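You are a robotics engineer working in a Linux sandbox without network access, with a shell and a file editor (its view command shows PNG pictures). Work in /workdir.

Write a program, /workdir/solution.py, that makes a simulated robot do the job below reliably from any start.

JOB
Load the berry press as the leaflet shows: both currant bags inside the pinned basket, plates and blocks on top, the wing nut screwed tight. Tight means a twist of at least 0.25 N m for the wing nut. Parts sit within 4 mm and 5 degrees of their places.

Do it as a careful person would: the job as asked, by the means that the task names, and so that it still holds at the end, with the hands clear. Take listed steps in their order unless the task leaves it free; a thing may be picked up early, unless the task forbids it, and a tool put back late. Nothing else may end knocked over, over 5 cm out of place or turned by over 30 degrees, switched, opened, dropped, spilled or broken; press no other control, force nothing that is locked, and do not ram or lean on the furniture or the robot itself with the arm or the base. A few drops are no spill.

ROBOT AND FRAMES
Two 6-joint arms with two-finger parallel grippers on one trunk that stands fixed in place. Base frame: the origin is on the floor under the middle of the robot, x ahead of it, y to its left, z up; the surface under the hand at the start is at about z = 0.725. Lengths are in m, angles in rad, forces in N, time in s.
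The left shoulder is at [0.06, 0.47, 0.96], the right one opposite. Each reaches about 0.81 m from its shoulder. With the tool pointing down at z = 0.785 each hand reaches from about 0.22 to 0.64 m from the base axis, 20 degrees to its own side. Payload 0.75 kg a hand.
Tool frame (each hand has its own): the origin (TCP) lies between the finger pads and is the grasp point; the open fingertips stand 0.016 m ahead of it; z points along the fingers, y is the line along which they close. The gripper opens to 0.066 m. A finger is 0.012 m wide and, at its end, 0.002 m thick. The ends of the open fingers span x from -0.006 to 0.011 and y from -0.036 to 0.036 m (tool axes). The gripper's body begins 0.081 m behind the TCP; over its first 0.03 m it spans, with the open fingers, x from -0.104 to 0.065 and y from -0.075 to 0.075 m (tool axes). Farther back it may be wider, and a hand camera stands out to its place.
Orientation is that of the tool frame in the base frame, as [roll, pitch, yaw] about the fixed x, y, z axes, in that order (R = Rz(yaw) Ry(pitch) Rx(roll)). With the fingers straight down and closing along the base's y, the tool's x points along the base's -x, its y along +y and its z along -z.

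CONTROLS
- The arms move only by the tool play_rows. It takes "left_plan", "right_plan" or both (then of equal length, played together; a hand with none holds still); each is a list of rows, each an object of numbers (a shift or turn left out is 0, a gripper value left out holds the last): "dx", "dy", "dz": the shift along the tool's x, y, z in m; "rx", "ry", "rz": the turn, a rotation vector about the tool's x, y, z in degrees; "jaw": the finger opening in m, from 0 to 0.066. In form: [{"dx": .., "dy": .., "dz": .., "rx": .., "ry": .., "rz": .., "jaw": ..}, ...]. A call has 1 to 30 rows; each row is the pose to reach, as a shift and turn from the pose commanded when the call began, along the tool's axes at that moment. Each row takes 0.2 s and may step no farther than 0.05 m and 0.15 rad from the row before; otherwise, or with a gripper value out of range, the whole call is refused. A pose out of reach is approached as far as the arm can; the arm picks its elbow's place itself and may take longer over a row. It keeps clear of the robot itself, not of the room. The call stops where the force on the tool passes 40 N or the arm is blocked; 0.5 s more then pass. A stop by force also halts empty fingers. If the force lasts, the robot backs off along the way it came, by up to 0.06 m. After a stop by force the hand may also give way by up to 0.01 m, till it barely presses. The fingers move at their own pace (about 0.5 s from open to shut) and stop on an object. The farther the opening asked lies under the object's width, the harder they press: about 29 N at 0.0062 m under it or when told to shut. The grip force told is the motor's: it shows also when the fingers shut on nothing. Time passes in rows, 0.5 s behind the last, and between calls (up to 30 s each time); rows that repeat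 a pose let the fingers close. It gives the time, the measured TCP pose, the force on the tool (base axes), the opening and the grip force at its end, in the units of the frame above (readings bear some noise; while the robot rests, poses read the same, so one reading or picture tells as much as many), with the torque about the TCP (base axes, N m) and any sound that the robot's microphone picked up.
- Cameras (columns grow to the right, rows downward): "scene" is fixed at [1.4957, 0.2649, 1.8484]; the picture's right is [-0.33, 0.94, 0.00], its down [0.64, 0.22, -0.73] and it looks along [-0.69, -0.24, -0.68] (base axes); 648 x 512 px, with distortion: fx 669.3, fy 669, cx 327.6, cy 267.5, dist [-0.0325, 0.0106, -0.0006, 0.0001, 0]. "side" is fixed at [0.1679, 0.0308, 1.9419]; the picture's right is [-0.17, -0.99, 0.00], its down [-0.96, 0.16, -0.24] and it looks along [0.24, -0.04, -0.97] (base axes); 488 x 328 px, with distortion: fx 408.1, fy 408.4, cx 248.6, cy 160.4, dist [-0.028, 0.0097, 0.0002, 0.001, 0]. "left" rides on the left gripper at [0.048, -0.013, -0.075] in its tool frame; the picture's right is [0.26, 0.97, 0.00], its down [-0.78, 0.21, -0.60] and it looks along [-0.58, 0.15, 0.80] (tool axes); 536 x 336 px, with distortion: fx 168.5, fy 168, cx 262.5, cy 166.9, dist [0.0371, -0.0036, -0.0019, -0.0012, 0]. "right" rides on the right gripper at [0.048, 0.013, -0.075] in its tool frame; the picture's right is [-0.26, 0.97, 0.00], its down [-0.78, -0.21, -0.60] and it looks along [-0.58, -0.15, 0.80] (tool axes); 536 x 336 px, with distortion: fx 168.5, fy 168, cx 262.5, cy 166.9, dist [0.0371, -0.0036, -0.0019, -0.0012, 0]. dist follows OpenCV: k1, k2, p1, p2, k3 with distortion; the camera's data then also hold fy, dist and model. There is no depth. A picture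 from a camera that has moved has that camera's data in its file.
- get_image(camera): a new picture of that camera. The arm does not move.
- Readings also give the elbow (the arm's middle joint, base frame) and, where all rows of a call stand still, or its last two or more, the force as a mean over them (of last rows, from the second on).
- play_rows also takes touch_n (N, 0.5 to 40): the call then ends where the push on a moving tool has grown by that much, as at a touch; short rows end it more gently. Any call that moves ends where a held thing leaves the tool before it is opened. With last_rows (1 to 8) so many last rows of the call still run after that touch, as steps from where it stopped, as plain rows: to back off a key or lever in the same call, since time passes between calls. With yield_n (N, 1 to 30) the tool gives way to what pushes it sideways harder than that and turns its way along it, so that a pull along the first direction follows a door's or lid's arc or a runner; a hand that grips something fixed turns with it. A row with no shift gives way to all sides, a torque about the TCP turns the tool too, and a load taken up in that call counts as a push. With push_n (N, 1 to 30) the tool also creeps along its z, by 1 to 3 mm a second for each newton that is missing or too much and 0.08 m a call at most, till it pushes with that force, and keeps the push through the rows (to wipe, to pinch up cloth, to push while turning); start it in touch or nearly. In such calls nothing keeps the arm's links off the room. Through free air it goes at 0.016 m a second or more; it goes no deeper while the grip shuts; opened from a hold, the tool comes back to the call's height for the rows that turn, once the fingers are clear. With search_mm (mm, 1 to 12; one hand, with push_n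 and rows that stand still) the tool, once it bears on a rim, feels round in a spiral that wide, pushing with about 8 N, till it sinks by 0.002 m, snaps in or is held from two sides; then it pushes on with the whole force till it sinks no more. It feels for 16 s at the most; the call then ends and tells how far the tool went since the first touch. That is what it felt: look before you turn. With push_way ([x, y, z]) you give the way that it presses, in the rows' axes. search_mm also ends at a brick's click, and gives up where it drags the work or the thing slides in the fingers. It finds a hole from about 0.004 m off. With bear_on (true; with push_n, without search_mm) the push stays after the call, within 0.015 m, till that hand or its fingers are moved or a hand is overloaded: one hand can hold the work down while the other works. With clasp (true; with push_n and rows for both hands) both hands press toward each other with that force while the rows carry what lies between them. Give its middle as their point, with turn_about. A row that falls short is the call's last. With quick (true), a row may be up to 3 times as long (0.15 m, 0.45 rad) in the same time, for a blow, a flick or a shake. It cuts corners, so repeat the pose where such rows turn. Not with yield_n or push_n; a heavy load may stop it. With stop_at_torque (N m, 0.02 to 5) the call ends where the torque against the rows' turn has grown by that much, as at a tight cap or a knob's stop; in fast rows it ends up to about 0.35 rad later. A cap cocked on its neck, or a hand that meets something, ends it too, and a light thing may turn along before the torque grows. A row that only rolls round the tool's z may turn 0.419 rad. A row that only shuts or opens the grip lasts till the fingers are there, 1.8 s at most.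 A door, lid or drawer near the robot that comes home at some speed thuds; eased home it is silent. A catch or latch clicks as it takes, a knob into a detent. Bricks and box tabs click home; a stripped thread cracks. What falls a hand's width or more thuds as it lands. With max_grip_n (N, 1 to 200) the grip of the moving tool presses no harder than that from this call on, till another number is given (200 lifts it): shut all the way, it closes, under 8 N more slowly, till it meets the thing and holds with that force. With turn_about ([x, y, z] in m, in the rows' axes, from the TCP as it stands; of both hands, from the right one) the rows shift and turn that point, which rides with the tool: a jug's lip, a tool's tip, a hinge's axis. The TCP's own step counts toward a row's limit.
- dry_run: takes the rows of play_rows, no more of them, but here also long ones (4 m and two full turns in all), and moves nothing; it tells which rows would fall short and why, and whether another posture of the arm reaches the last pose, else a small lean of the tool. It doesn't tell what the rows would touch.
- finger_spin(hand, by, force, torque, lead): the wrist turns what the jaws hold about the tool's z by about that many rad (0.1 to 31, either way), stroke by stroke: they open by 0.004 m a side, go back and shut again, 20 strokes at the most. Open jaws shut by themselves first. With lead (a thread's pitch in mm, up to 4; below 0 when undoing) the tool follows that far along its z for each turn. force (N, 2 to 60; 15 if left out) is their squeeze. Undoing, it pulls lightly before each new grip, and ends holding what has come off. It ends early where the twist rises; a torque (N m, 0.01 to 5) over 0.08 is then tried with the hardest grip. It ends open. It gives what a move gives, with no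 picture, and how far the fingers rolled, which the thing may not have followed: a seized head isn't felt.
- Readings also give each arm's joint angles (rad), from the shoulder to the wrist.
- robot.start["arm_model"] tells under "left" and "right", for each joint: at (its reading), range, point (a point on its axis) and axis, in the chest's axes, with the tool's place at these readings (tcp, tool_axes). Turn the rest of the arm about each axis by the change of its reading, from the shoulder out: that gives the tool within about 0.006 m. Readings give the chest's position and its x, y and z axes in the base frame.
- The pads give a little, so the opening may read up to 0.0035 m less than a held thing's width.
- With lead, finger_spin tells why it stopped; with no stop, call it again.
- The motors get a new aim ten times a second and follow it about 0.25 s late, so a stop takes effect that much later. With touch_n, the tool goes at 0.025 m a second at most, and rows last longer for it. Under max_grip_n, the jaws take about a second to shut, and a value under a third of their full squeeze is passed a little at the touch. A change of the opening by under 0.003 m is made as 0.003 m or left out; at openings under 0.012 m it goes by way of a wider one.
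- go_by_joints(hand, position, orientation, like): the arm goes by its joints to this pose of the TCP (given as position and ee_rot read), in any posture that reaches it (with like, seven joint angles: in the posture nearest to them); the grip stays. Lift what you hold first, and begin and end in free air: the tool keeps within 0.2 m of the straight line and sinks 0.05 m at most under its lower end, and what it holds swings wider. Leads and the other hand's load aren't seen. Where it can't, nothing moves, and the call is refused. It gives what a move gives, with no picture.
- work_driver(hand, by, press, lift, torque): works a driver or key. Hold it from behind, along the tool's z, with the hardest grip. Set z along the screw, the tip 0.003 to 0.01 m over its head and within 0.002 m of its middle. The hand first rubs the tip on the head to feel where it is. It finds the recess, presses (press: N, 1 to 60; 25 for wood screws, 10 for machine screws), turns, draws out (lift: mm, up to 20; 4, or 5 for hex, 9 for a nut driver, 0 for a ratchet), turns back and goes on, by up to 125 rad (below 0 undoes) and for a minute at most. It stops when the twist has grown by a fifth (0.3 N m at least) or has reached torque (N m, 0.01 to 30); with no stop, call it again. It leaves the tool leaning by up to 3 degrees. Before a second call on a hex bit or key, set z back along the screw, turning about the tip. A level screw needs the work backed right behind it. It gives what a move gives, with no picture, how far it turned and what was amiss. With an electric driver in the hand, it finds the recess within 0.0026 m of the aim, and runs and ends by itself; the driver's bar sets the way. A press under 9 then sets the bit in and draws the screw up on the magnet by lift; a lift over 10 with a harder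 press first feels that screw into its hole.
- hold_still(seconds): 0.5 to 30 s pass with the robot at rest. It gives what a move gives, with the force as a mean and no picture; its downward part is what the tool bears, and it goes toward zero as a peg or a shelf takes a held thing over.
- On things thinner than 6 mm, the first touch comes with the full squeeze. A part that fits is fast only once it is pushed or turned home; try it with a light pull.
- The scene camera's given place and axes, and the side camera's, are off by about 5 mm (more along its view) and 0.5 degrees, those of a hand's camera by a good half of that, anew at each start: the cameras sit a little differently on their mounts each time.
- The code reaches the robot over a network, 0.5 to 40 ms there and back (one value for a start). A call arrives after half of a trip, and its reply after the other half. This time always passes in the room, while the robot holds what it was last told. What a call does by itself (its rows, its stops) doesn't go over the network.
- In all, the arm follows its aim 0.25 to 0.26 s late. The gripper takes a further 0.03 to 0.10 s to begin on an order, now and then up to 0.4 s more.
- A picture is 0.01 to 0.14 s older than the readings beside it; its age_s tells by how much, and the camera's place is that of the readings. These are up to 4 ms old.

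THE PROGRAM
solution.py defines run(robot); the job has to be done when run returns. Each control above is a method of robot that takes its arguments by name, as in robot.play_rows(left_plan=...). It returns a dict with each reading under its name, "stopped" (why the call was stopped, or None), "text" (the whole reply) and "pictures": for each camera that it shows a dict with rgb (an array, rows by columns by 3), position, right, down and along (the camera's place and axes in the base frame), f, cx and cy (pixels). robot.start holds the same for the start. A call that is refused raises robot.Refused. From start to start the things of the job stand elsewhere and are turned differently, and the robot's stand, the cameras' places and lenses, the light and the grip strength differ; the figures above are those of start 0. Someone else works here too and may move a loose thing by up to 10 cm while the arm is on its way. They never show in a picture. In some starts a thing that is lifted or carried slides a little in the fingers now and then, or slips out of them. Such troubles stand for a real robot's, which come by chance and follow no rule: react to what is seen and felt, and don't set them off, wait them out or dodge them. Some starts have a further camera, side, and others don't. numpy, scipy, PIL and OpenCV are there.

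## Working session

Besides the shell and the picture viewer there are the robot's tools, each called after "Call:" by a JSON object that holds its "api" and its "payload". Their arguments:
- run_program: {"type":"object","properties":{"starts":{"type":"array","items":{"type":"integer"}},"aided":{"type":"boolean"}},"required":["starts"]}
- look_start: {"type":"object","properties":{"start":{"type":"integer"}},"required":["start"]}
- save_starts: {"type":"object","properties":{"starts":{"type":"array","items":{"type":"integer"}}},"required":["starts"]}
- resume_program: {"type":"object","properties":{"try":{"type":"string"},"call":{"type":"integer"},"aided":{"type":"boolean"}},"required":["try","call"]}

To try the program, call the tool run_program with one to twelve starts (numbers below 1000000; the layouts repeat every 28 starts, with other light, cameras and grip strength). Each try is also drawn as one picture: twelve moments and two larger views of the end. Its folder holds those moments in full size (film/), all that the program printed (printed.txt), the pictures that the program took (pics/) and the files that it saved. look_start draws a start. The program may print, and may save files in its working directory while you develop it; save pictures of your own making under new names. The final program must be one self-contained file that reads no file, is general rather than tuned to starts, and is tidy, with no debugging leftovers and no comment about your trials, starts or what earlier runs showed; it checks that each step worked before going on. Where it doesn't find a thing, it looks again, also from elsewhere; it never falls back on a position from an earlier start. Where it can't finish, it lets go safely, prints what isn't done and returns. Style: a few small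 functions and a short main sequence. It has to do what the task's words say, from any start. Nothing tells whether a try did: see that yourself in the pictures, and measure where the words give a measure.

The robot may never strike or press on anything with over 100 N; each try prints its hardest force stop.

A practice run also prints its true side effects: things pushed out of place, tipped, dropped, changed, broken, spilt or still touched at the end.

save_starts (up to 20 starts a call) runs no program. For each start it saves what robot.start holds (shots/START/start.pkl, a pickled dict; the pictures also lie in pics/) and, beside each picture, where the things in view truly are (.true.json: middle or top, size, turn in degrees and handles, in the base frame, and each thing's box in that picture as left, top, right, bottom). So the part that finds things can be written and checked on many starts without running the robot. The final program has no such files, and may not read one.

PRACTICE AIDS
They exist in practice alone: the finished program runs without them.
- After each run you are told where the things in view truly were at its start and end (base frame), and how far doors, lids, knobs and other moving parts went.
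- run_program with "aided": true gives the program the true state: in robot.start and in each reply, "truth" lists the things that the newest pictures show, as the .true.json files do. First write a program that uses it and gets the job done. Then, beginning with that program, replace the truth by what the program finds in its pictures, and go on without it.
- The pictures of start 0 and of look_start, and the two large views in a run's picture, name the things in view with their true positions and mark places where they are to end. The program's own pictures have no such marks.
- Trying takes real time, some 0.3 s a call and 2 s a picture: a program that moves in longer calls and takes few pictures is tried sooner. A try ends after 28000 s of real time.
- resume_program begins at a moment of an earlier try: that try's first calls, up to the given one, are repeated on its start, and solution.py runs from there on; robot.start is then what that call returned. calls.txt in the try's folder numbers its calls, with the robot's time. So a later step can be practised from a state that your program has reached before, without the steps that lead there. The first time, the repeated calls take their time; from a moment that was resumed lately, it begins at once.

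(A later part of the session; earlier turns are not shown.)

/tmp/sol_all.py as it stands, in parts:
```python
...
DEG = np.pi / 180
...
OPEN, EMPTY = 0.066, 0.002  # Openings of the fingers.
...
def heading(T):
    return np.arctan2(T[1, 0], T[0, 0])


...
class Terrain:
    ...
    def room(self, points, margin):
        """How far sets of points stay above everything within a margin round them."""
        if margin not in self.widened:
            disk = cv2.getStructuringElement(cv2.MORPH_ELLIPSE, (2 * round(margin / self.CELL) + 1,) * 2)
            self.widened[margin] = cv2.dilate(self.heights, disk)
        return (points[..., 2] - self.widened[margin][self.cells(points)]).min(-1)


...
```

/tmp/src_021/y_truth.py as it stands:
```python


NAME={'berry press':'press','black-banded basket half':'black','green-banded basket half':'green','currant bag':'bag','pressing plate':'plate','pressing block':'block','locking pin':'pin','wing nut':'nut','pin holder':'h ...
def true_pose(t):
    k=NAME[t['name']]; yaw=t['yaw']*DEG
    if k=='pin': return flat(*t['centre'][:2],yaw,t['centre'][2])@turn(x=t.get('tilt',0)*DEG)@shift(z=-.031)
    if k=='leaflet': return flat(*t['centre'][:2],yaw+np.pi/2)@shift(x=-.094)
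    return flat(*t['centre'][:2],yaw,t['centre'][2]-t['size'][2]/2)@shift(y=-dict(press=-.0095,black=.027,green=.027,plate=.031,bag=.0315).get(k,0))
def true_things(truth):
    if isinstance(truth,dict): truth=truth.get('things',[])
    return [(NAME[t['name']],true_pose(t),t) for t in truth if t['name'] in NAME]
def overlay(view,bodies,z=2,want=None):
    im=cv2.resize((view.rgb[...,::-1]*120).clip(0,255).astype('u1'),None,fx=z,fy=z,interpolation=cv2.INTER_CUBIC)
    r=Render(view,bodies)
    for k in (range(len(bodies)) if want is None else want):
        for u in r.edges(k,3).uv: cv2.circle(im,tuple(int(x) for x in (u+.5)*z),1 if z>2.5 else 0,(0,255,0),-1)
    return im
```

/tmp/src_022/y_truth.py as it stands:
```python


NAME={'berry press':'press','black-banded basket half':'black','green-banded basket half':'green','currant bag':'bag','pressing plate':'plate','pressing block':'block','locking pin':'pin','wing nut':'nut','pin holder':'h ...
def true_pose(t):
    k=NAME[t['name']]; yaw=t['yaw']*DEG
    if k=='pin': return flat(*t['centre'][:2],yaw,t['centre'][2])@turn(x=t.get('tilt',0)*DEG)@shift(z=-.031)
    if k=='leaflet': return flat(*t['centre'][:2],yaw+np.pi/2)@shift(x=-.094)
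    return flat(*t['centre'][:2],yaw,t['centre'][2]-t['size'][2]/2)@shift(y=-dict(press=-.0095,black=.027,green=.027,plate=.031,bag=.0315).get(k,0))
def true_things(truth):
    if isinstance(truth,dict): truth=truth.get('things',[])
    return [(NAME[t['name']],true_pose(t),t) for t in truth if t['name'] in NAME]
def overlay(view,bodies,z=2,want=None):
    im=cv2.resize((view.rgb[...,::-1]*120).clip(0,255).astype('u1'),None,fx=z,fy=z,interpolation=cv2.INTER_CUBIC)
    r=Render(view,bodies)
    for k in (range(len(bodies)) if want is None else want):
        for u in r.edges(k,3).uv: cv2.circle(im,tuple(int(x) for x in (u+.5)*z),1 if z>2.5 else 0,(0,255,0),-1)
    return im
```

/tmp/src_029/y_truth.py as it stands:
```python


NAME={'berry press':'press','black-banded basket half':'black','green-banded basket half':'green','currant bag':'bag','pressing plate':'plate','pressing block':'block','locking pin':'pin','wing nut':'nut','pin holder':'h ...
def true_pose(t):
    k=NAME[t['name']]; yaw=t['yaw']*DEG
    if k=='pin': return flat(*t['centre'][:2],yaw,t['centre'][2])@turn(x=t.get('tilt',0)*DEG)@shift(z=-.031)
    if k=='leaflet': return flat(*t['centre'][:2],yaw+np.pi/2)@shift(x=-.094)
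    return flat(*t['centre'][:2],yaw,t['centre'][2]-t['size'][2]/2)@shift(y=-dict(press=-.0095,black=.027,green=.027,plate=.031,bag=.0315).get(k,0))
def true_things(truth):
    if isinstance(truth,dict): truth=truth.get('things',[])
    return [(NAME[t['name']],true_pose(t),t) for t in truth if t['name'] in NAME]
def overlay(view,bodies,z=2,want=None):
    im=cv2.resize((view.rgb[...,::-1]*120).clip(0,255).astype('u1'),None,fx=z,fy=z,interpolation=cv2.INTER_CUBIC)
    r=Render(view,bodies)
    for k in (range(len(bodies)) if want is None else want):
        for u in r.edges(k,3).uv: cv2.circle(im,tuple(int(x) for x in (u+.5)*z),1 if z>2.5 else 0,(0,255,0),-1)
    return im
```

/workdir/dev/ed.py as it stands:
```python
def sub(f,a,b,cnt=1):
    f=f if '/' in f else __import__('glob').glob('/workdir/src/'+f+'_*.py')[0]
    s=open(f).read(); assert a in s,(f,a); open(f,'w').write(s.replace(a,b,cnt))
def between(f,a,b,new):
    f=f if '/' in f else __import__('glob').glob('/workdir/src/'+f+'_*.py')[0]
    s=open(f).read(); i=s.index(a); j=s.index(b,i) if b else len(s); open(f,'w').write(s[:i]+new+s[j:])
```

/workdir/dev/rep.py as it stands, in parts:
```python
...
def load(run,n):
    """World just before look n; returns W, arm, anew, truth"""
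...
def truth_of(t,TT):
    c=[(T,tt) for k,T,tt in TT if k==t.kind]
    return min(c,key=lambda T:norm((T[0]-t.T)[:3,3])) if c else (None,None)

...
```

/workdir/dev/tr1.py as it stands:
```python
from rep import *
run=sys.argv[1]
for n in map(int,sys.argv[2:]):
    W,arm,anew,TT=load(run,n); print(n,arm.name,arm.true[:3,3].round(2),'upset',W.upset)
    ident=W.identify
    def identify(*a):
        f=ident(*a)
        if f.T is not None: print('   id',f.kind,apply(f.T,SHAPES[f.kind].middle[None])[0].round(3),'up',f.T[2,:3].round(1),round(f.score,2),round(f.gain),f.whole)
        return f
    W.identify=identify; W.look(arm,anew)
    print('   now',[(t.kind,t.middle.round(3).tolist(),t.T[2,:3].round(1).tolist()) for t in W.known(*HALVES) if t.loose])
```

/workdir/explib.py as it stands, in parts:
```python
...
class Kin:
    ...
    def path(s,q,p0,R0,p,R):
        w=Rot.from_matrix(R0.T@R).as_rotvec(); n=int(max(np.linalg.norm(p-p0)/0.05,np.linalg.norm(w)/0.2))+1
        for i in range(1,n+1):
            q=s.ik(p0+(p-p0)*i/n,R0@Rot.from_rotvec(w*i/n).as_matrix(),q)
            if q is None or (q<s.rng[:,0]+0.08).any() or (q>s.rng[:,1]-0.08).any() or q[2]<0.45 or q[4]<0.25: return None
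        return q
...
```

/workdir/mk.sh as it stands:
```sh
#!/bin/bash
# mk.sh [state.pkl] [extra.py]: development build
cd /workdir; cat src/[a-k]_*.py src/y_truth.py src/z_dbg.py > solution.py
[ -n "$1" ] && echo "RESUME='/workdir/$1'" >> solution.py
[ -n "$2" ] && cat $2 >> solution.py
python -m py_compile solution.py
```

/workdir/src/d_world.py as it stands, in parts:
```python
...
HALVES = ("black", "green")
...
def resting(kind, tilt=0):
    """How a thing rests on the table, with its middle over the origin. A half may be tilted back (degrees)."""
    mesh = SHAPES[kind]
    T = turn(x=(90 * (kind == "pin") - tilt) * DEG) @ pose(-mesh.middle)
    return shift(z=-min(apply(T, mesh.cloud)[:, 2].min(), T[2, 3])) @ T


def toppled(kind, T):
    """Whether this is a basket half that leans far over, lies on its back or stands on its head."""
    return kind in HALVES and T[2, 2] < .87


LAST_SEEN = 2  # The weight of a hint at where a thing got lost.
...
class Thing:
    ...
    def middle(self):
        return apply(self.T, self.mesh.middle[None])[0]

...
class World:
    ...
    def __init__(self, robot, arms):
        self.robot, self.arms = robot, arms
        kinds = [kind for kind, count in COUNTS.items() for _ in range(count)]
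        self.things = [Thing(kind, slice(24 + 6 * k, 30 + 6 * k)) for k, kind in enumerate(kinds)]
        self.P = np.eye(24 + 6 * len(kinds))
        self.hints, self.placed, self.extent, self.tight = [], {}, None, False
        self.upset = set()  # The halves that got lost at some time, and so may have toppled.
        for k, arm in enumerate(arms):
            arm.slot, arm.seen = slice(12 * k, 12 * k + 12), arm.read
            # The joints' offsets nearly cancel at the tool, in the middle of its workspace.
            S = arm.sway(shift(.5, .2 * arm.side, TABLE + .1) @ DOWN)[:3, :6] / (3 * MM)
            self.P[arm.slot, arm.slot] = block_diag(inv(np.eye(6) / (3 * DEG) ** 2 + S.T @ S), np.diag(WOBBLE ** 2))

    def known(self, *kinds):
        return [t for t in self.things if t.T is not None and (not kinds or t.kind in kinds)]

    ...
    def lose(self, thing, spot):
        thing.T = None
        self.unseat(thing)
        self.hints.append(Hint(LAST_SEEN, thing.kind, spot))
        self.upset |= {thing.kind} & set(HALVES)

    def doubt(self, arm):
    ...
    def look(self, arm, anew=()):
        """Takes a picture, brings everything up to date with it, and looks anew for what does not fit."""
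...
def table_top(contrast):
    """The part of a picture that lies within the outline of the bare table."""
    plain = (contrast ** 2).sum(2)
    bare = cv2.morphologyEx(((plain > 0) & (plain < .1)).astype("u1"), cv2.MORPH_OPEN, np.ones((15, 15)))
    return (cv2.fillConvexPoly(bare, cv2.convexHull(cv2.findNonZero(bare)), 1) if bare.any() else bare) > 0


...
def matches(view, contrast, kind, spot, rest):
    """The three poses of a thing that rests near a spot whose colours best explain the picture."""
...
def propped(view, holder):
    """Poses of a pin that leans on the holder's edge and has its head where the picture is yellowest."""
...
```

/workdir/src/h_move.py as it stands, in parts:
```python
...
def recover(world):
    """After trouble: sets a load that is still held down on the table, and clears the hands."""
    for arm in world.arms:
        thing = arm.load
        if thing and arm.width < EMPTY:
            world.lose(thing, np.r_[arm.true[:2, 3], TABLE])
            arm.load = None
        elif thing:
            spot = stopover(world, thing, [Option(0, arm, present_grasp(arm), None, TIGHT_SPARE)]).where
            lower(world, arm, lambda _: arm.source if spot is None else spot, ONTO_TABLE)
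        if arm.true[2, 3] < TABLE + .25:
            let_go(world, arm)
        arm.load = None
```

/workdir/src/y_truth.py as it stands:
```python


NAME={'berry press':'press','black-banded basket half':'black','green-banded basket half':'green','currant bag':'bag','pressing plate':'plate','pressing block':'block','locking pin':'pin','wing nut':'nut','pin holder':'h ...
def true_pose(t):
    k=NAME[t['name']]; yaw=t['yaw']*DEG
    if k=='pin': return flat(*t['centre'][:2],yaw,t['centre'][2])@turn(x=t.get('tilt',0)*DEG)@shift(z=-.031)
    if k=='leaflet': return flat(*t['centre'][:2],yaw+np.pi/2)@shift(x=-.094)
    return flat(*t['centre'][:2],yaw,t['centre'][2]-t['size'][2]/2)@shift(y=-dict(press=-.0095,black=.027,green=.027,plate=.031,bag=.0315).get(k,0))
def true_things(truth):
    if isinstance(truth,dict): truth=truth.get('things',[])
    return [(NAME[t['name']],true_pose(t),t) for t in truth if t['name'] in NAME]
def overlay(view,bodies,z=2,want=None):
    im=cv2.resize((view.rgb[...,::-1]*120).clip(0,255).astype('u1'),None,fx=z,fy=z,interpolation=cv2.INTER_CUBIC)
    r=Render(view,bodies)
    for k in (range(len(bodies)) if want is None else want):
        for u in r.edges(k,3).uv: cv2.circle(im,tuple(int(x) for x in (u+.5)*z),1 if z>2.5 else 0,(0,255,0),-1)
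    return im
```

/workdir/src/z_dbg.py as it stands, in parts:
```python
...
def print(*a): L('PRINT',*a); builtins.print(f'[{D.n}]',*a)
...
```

```bash
cd /workdir; python - <<'E'
import sys; sys.path.insert(0,'dev')
from ed import *
between('d','''        found, tilts = spots(view, contrast, free, kind, .15)''','''                + [propped(view''','''        passes, tilts = [(contrast, .15)], (0, 90, -48) if kind in self.upset else (0,)
        if any(hint[:2] == (LAST_SEEN, kind) for hint in self.hints):  # At the table's edge it blends with the room.
            passes.append((contrast * table_top(contrast)[..., None], .08))
        return ([matches(view, seen, kind, spot, resting(kind, tilt))
                 for seen, least in passes for spot in spots(view, seen, free, kind, least) for tilt in tilts]
''')
E
./py dev/tr1.py 047_start3 105; nproc
cat > dev/flip.py <<'E'
from rep import *
import multiprocessing as mp, glob
def one(a):
    run,n=a
    try: W,arm,anew,TT=load(run,n)
    except Exception as e: return []
    out=[]
    for t in W.known(*HALVES):
        if t.loose and t is not arm.load: W.lose(t,t.middle)
    W.upset=set(HALVES)
    W.look(arm,[])
    for t in W.known(*HALVES):
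        if t.loose and t is not arm.load:
            T,tt=truth_of(t,TT)
            if T is not None: out.append((run,n,t.kind,round(t.T[2,2],1),tt.get('tilt'),round(norm(t.middle[:2]-tt['centre'][:2])*1000),round(((heading(t.T)-heading(T))/DEG+180)%360-180)))
    return out
if __name__=='__main__':
    jobs=[(r.split('/')[-1],n) for r in sorted(glob.glob('/workdir/runs/047*')) for n in range(3,30)]
    with mp.Pool(int(sys.argv[1])) as p: res=sum(p.map(one,jobs,1),[])
    print(len(res),'finds'); 
    for r in res:
        if r[3]<.9 or r[5]>25 or abs(r[6])>15: print(r)
E
time timeout 560 ./py dev/flip.py $(nproc)
```

```text
105 left [0.29 0.37 0.98] upset {'green', 'black'}
   id green [0.26 0.42 0.78] up [-0.  0.  1.] 0.52 1516 True
   now [('green', [0.259, 0.418, 0.775], [-0.0, 0.0, 1.0])]
2
58 finds
('047_start2', 16, 'green', np.float64(1.0), 0, 27, 45)
('047_start7', 20, 'green', np.float64(-1.0), 0, 8, 180)
real	5m39.163s
user	11m5.641s
sys	0m4.043s
```

```bash
cd /workdir; python - <<'E'
import sys; sys.path.insert(0,'dev')
from ed import *
sub('d','''        self.upset |= {thing.kind} & set(HALVES)
''','')
sub('d','# The halves that got lost at some time, and so may have toppled.','# The halves that were in a hand when trouble came, and so may have toppled.')
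sub('h','''        thing = arm.load
        if thing and arm.width < EMPTY:''','''        thing = arm.load
        if thing and thing.kind in HALVES:
            world.upset.add(thing.kind)
        if thing and arm.width < EMPTY:''')
E
cat src/z_dbg.py; ls runs/047_start8 runs/047_start0 | head -80; for s in 0 8 4; do W=200 ./lg 047_start$s 0 400 | grep -E "DROP|LANDED|PRINT|>> (take|recover)" | head -24; echo; done
```

```text
# ================= development harness (not part of the final program)
import pickle, os, time, json, traceback, builtins
np.set_printoptions(suppress=True,precision=2,linewidth=200)
class D: calls=0; n=0; truth=None; pic=None; t0=time.time(); log=None
def L(*a):
    D.log=D.log or open('log.txt','a'); builtins.print(*a,file=D.log,flush=True)
def print(*a): L('PRINT',*a); builtins.print(f'[{D.n}]',*a)
class Spy:
    def __init__(s,r): s.r=r; s.start=r.start; s.Refused=r.Refused
    def __getattr__(s,k):
        f=getattr(s.r,k)
        def g(**kw):
            try: o=f(**kw)
            except s.Refused as e: L('REFUSED',k,e); raise
            D.calls+=1
            if k=='go_by_joints': L('   jump',kw['hand'],np.round(np.array(kw['position'])*1000-np.array(o[kw['hand']+'_position'])*1000))
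            if k=='get_image': D.truth=o.get('truth'); D.pic=o['pictures'][kw['camera']]
            elif o.get('stopped'): L('STOP',k,o['stopped'])
            if k=='play_rows': builtins.print(D.calls,D.n,*[np.round(o[h+'_wrist_force']).astype(int) for h in('left','right') if h+'_plan' in kw],file=open('forces.txt','a'))
            if k!='get_image' and any(w in o.get('text','').lower() for w in('thud','click','crack','sound')): L('SOUND',[l for l in o['text'].split('\n') if any(w in l.lower() for w in('thud','click','crack','sound'))])
            return o
        return g
def f6(e): return '('+' '.join(f'{x:.1f}' for x in e/spread(1,1))+')'
def terr(t):
    c=[gap(t.T,P) for k,P,_ in true_things(D.truth or []) if k==t.kind]
    return min(c,key=lambda e:norm(e[:3])) if c else None
_look=World.look
def look(self,arm,anew=()):
    pre=dict(state=freeze(self),arm=arm.name,anew=[self.things.index(t) for t in anew])
    v=_look(self,arm,anew); D.n+=1; os.makedirs('dbg',exist_ok=True)
    pre.update(pic=D.pic,truth=D.truth); pickle.dump(pre,open(f'dbg/{D.n:03d}.pkl','wb'))
    cv2.imwrite(f'dbg/{D.n:03d}.jpg',overlay(v,self.bodies(arm,self.known()),2)[:620])
    s=' '.join(f"{'*' if t is arm.load else ''}{t.kind[:3]}:{t.fit:.2f}" for t in self.known() if t.fit is not None and (t.clear or t is arm.load or norm((t.middle-arm.true[:3,3])[:2])<.08))
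    L(f'{D.n:3d} c{D.calls} {time.time()-D.t0:.0f}s {arm.name[0]}',((arm.true[:3,3]-[0,0,TABLE])*1000).round().astype(int),f'w{arm.width*1000:.1f}',s,
      *(['hand',f6(gap(arm.in_hand,D.hand0))] if arm.load and hasattr(D,'hand0') else []),*(['goal',f6(gap(arm.load.T,D.goal(0)))] if arm.load and getattr(D,'goal',None) else []))
    return v
World.look=look
def freeze(w):
    return dict(P=w.P.copy(),hints=[tuple(h) for h in w.hints],extent=w.extent,upset=set(w.upset),placed={k:w.things.index(t) for k,t in w.placed.items()},calls=D.calls,n=D.n,
      things=[{k:copy(v) for k,v in vars(t).items() if k!='mesh'} for t in w.things],
      arms=[{k:(w.things.index(v) if k=='load' and v else copy(v)) for k,v in vars(a).items() if k not in('robot','reply')} for a in w.arms])
def thaw(w,s):
    w.P,w.extent,w.hints=s['P'],s['extent'],[Hint(*h) for h in s['hints']]; w.placed={k:w.things[i] for k,i in s['placed'].items()}
    w.upset=s.get('upset',{h[1] for h in s['hints'] if h[0]==2}&set(HALVES))
    for t,d in zip(w.things,s['things']): vars(t).update(d)
    for a,d in zip(w.arms,s['arms']):
        vars(a).update(d); a.load=None if d['load'] is None else w.things[d['load']]
def traced(name,say=None,save=False):
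    f=globals().get(name)
    def g(*a,**k):
        if save: pickle.dump(freeze(a[0]),open(f'state_{D.calls}.pkl','wb'))
        L('>>',name,f'c{D.calls}',say(*a,**k) if say else ''); return f(*a,**k)
    g.__name__=name
    if f: globals()[name]=g
def say_move(w,m):
    D.hand0=inv(m.grasp.tool); D.goal=None; t=m.thing.T@m.grasp.tool
    return f"{m.thing.kind} {m.arm.name} cost {m.cost:.1f} seat {m.seat and tuple(m.seat[1:])} contact {apply(m.grasp.tool,PAD[None])[0]*1000} toolz {m.grasp.tool[:3,2].round(2).tolist()} spare {m.spare} rough {m.grasp.rough}"
def say_lower(w,a,goal,way): D.goal=goal; return ''
def report(w):
    P=[T for k,T,_ in true_things(D.truth or []) if k=='press']
    return ' '.join(f'{k[0]}{k[1]}:'+(f6(gap(inv(P[0])@min([T for kk,T,_ in true_things(D.truth) if kk==t.kind],key=lambda T:norm((T-t.T)[:3,3])),inv(w.things[0].T)@t.T)) if P and terr(t) is not None else '')+'est'+f6(gap(inv(w.things[0].T)@t.T,np.eye(4))) for k,t in list(w.placed.items())[-1:])
_screw0=screw; traced('gauge_pin'); traced('install',None,True); traced('fetch_press'); traced('orient'); traced('screw',None,True); traced('correction'); traced('take',say_move); traced('lower',say_lower); traced('let_go'); traced('put_aside',lambda w,t,k:t.kind); traced('drag',lambda w,p,s:(s*1000,w.press.T[:2,3]*1000)); traced('recover')
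_twist=twist
def twist(arm,nut,yaw,end):
    f=arm.follow; rec=[]
    def g(*a,**k):
        try: f(*a,**k)
        finally: rec.append('%.0f:%.2f'%(heading(arm.true@DOWN)/DEG,arm.reply[arm.name+'_ft_torque'][2]))
    arm.follow=g
    try: return _twist(arm,nut,yaw,end)
    finally: del arm.follow; L('   TQ',*rec)
_bad=misfit
def misfit(w,kind,side):
    t=w.placed[kind,side]; r=_bad(w,kind,side); P=[T for k,T,_ in true_things(D.truth or []) if k=='press']; tr=[(T,tt) for k,T,tt in true_things(D.truth or []) if k==kind]
    s=''
    if P and tr:
        T,tt=min(tr,key=lambda T:norm(apply(T[0],t.mesh.middle[None])[0]-t.middle)); s='true'+f6(gap(inv(P[0])@T,np.eye(4)))+f" tilt {tt.get('tilt')}"
    L('   seat',kind,side,f'{r:.2f}','est'+f6(gap(inv(w.things[0].T)@t.T,np.eye(4))),s); return r
_orient=orient
def orient(w):
    _orient(w); L('   press',f6(terr(w.press)) if terr(w.press) is not None else '')
_run,_survey=run,survey
RESUME=None
def survey(w):
    if RESUME:
        s=pickle.load(open(RESUME,'rb')); thaw(w,s); D.calls,D.n=s['calls'],s['n']
        for a in w.arms: a.note(w.robot.start) if a.name+'_position' in w.robot.start else None
    else: _survey(w); L('survey',*[t.kind+f6(terr(t)) for t in w.known() if terr(t) is not None])
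    return True
def run(robot):
    try: _run(Spy(robot))
    except Exception: print(traceback.format_exc()[-900:])
    L('END',f'{time.time()-D.t0:.0f}s')
runs/047_start0:
calls.txt
dbg
film
film.png
forces.txt
log.txt
pics
printed.txt
solution.py
state_106.pkl
state_137.pkl
state_167.pkl
state_195.pkl
state_216.pkl
state_31.pkl
state_50.pkl
state_77.pkl

runs/047_start8:
calls.txt
dbg
film
film.png
forces.txt
log.txt
pics
printed.txt
solution.py
state_113.pkl
state_136.pkl
state_31.pkl
state_57.pkl
state_85.pkl
>> take c36 green left cost 1.6 seat None contact [ 0. 61. 86.] toolz [0.0, 0.0, -1.0] spare 0.016 rough False
DROP green row 22 of 33 foot at [493. 110. 26.]
PRINT Trying again: the left arm was stopped: test drop
>> recover c48 
LANDED green {'centre': [0.497, 0.121, 0.775], 'yaw': 8.0, 'tilt': 0} press [ .56 -0.1 ]
>> take c61 bag right cost 1.9 seat None contact [ 0. 31. 58.] toolz [0.0, 0.0, -1.0] spare 0.016 rough False
>> take c79 press right cost 0.0 seat None contact [-56.51 8.07 43. ] toolz [0.14, 0.1, -0.98] spare 0.016 rough False
>> take c114 bag right cost 1.4 seat (1, 0) contact [-18. 29.53 58. ] toolz [0.42, 0.03, -0.91] spare 0.016 rough False
>> take c145 bag right cost 1.4 seat (0, 0) contact [18. 29.53 58. ] toolz [-0.42, 0.03, -0.91] spare 0.016 rough False
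PRINT The bag sits badly and is taken again.
>> take c172 bag left cost 3.0 seat (0, 0) contact [-24. 28.38 58. ] toolz [0.42, 0.04, -0.91] spare 0.008 rough False
>> take c202 black left cost 1.4 seat (0, 0) contact [-3.87 52.61 86. ] toolz [0.43, 0.25, -0.87] spare 0.016 rough False
DROP black row 7 of 20 foot at [542. 57. 135.]
PRINT Trying again: the left arm was stopped: test drop
>> recover c214 
LANDED black {'centre': [0.578, 0.105, 0.776], 'yaw': -90.0, 'tilt': 53} press [ .43 -0.05]
PRINT Not done: the black is not to be found. Still to go in: black, green, pin, pin, plate, plate, block, block, nut. Nut tight: False.
>> recover c430 

>> take c33 press right cost 0.0 seat None contact [-8.91 55.29 43. ] toolz [0.1, 0.14, -0.98] spare 0.016 rough False
>> take c65 bag right cost 1.7 seat (0, 0) contact [18. 29.53 58. ] toolz [-0.34, 0.03, -0.94] spare 0.016 rough False
>> take c93 bag right cost 1.4 seat (1, 0) contact [-18. 29.53 58. ] toolz [0.42, 0.03, -0.91] spare 0.016 rough False
>> take c121 black left cost 0.6 seat (0, 0) contact [-15.99 58.87 86. ] toolz [0.41, 0.11, -0.91] spare 0.016 rough False
DROP black row 8 of 19 foot at [477. 34. 128.]
PRINT Trying again: the left arm was stopped: test drop
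>> recover c134 
LANDED black {'centre': [0.511, 0.121, 0.779], 'yaw': -94.0, 'tilt': 45} press [ .42 -0.03]
PRINT Not done: the black is not to be found. Still to go in: black, green, pin, pin, plate, plate, block, block, nut. Nut tight: False.
>> recover c342 

>> take c36 green left cost 1.7 seat None contact [ 0. 61. 86.] toolz [0.0, 0.0, -1.0] spare 0.016 rough False
DROP green row 14 of 18 foot at [381. 145. 32.]
PRINT Trying again: the left arm was stopped: test drop
>> recover c47 
LANDED green {'centre': [0.383, 0.171, 0.775], 'yaw': -4.0, 'tilt': 0} press [ .55 -0.11]
>> take c58 press right cost 0.0 seat None contact [-56.7 79.93 43. ] toolz [0.14, 0.1, -0.98] spare 0.016 rough False
>> take c80 press right cost 0.0 seat None contact [-53.56 82.07 43. ] toolz [0.15, 0.09, -0.98] spare 0.016 rough False
>> take c102 press right cost 0.0 seat None contact [-55.4 8.84 43. ] toolz [0.14, 0.1, -0.98] spare 0.016 rough False
>> take c126 press left cost 0.0 seat None contact [-62.54 75.45 43. ] toolz [0.0, 0.0, -1.0] spare 0.016 rough False
>> take c154 bag right cost 1.4 seat (1, 0) contact [-18. 29.53 58. ] toolz [0.42, 0.03, -0.91] spare 0.016 rough False
>> take c183 bag right cost 2.8 seat None contact [ 0. 31. 58.] toolz [0.26, 0.0, -0.97] spare 0.016 rough False
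>> take c211 bag right cost 1.7 seat (0, 0) contact [18. 29.53 58. ] toolz [-0.34, 0.03, -0.94] spare 0.016 rough False
>> take c241 black left cost 0.4 seat (0, 0) contact [-15.99 58.87 86. ] toolz [0.25, 0.07, -0.97] spare 0.016 rough False
DROP black row 21 of 77 foot at [635. 145. 44.]
PRINT Trying again: the left arm was stopped: test drop
>> recover c254 
LANDED black {'centre': [0.616, 0.157, 0.775], 'yaw': 35.0, 'tilt': 0} press [0.4 0.01]
PRINT Trying again: no way to bring the black to its place
>> recover c265 
PRINT Trying again: no way to bring the black to its place
>> recover c273 
PRINT Trying again: no way to bring the black to its place
>> recover c283 
PRINT Trying again: no way to bring the black to its place
```

```bash
cd /workdir; mkdir -p backup/src_048 && cp src/*.py backup/src_048/; for d in runs/04[0-6]*; do rm -rf $d/pics $d/dbg $d/*.pkl; done; for s in 2 6 7 11 12 13 15 17; do rm -rf runs/047_start$s/{pics,dbg}; done; rm -rf runs/047*/pics; ./mk.sh "" dev/x_drop.py; du -sh .
```

```text
2.6G	.
```

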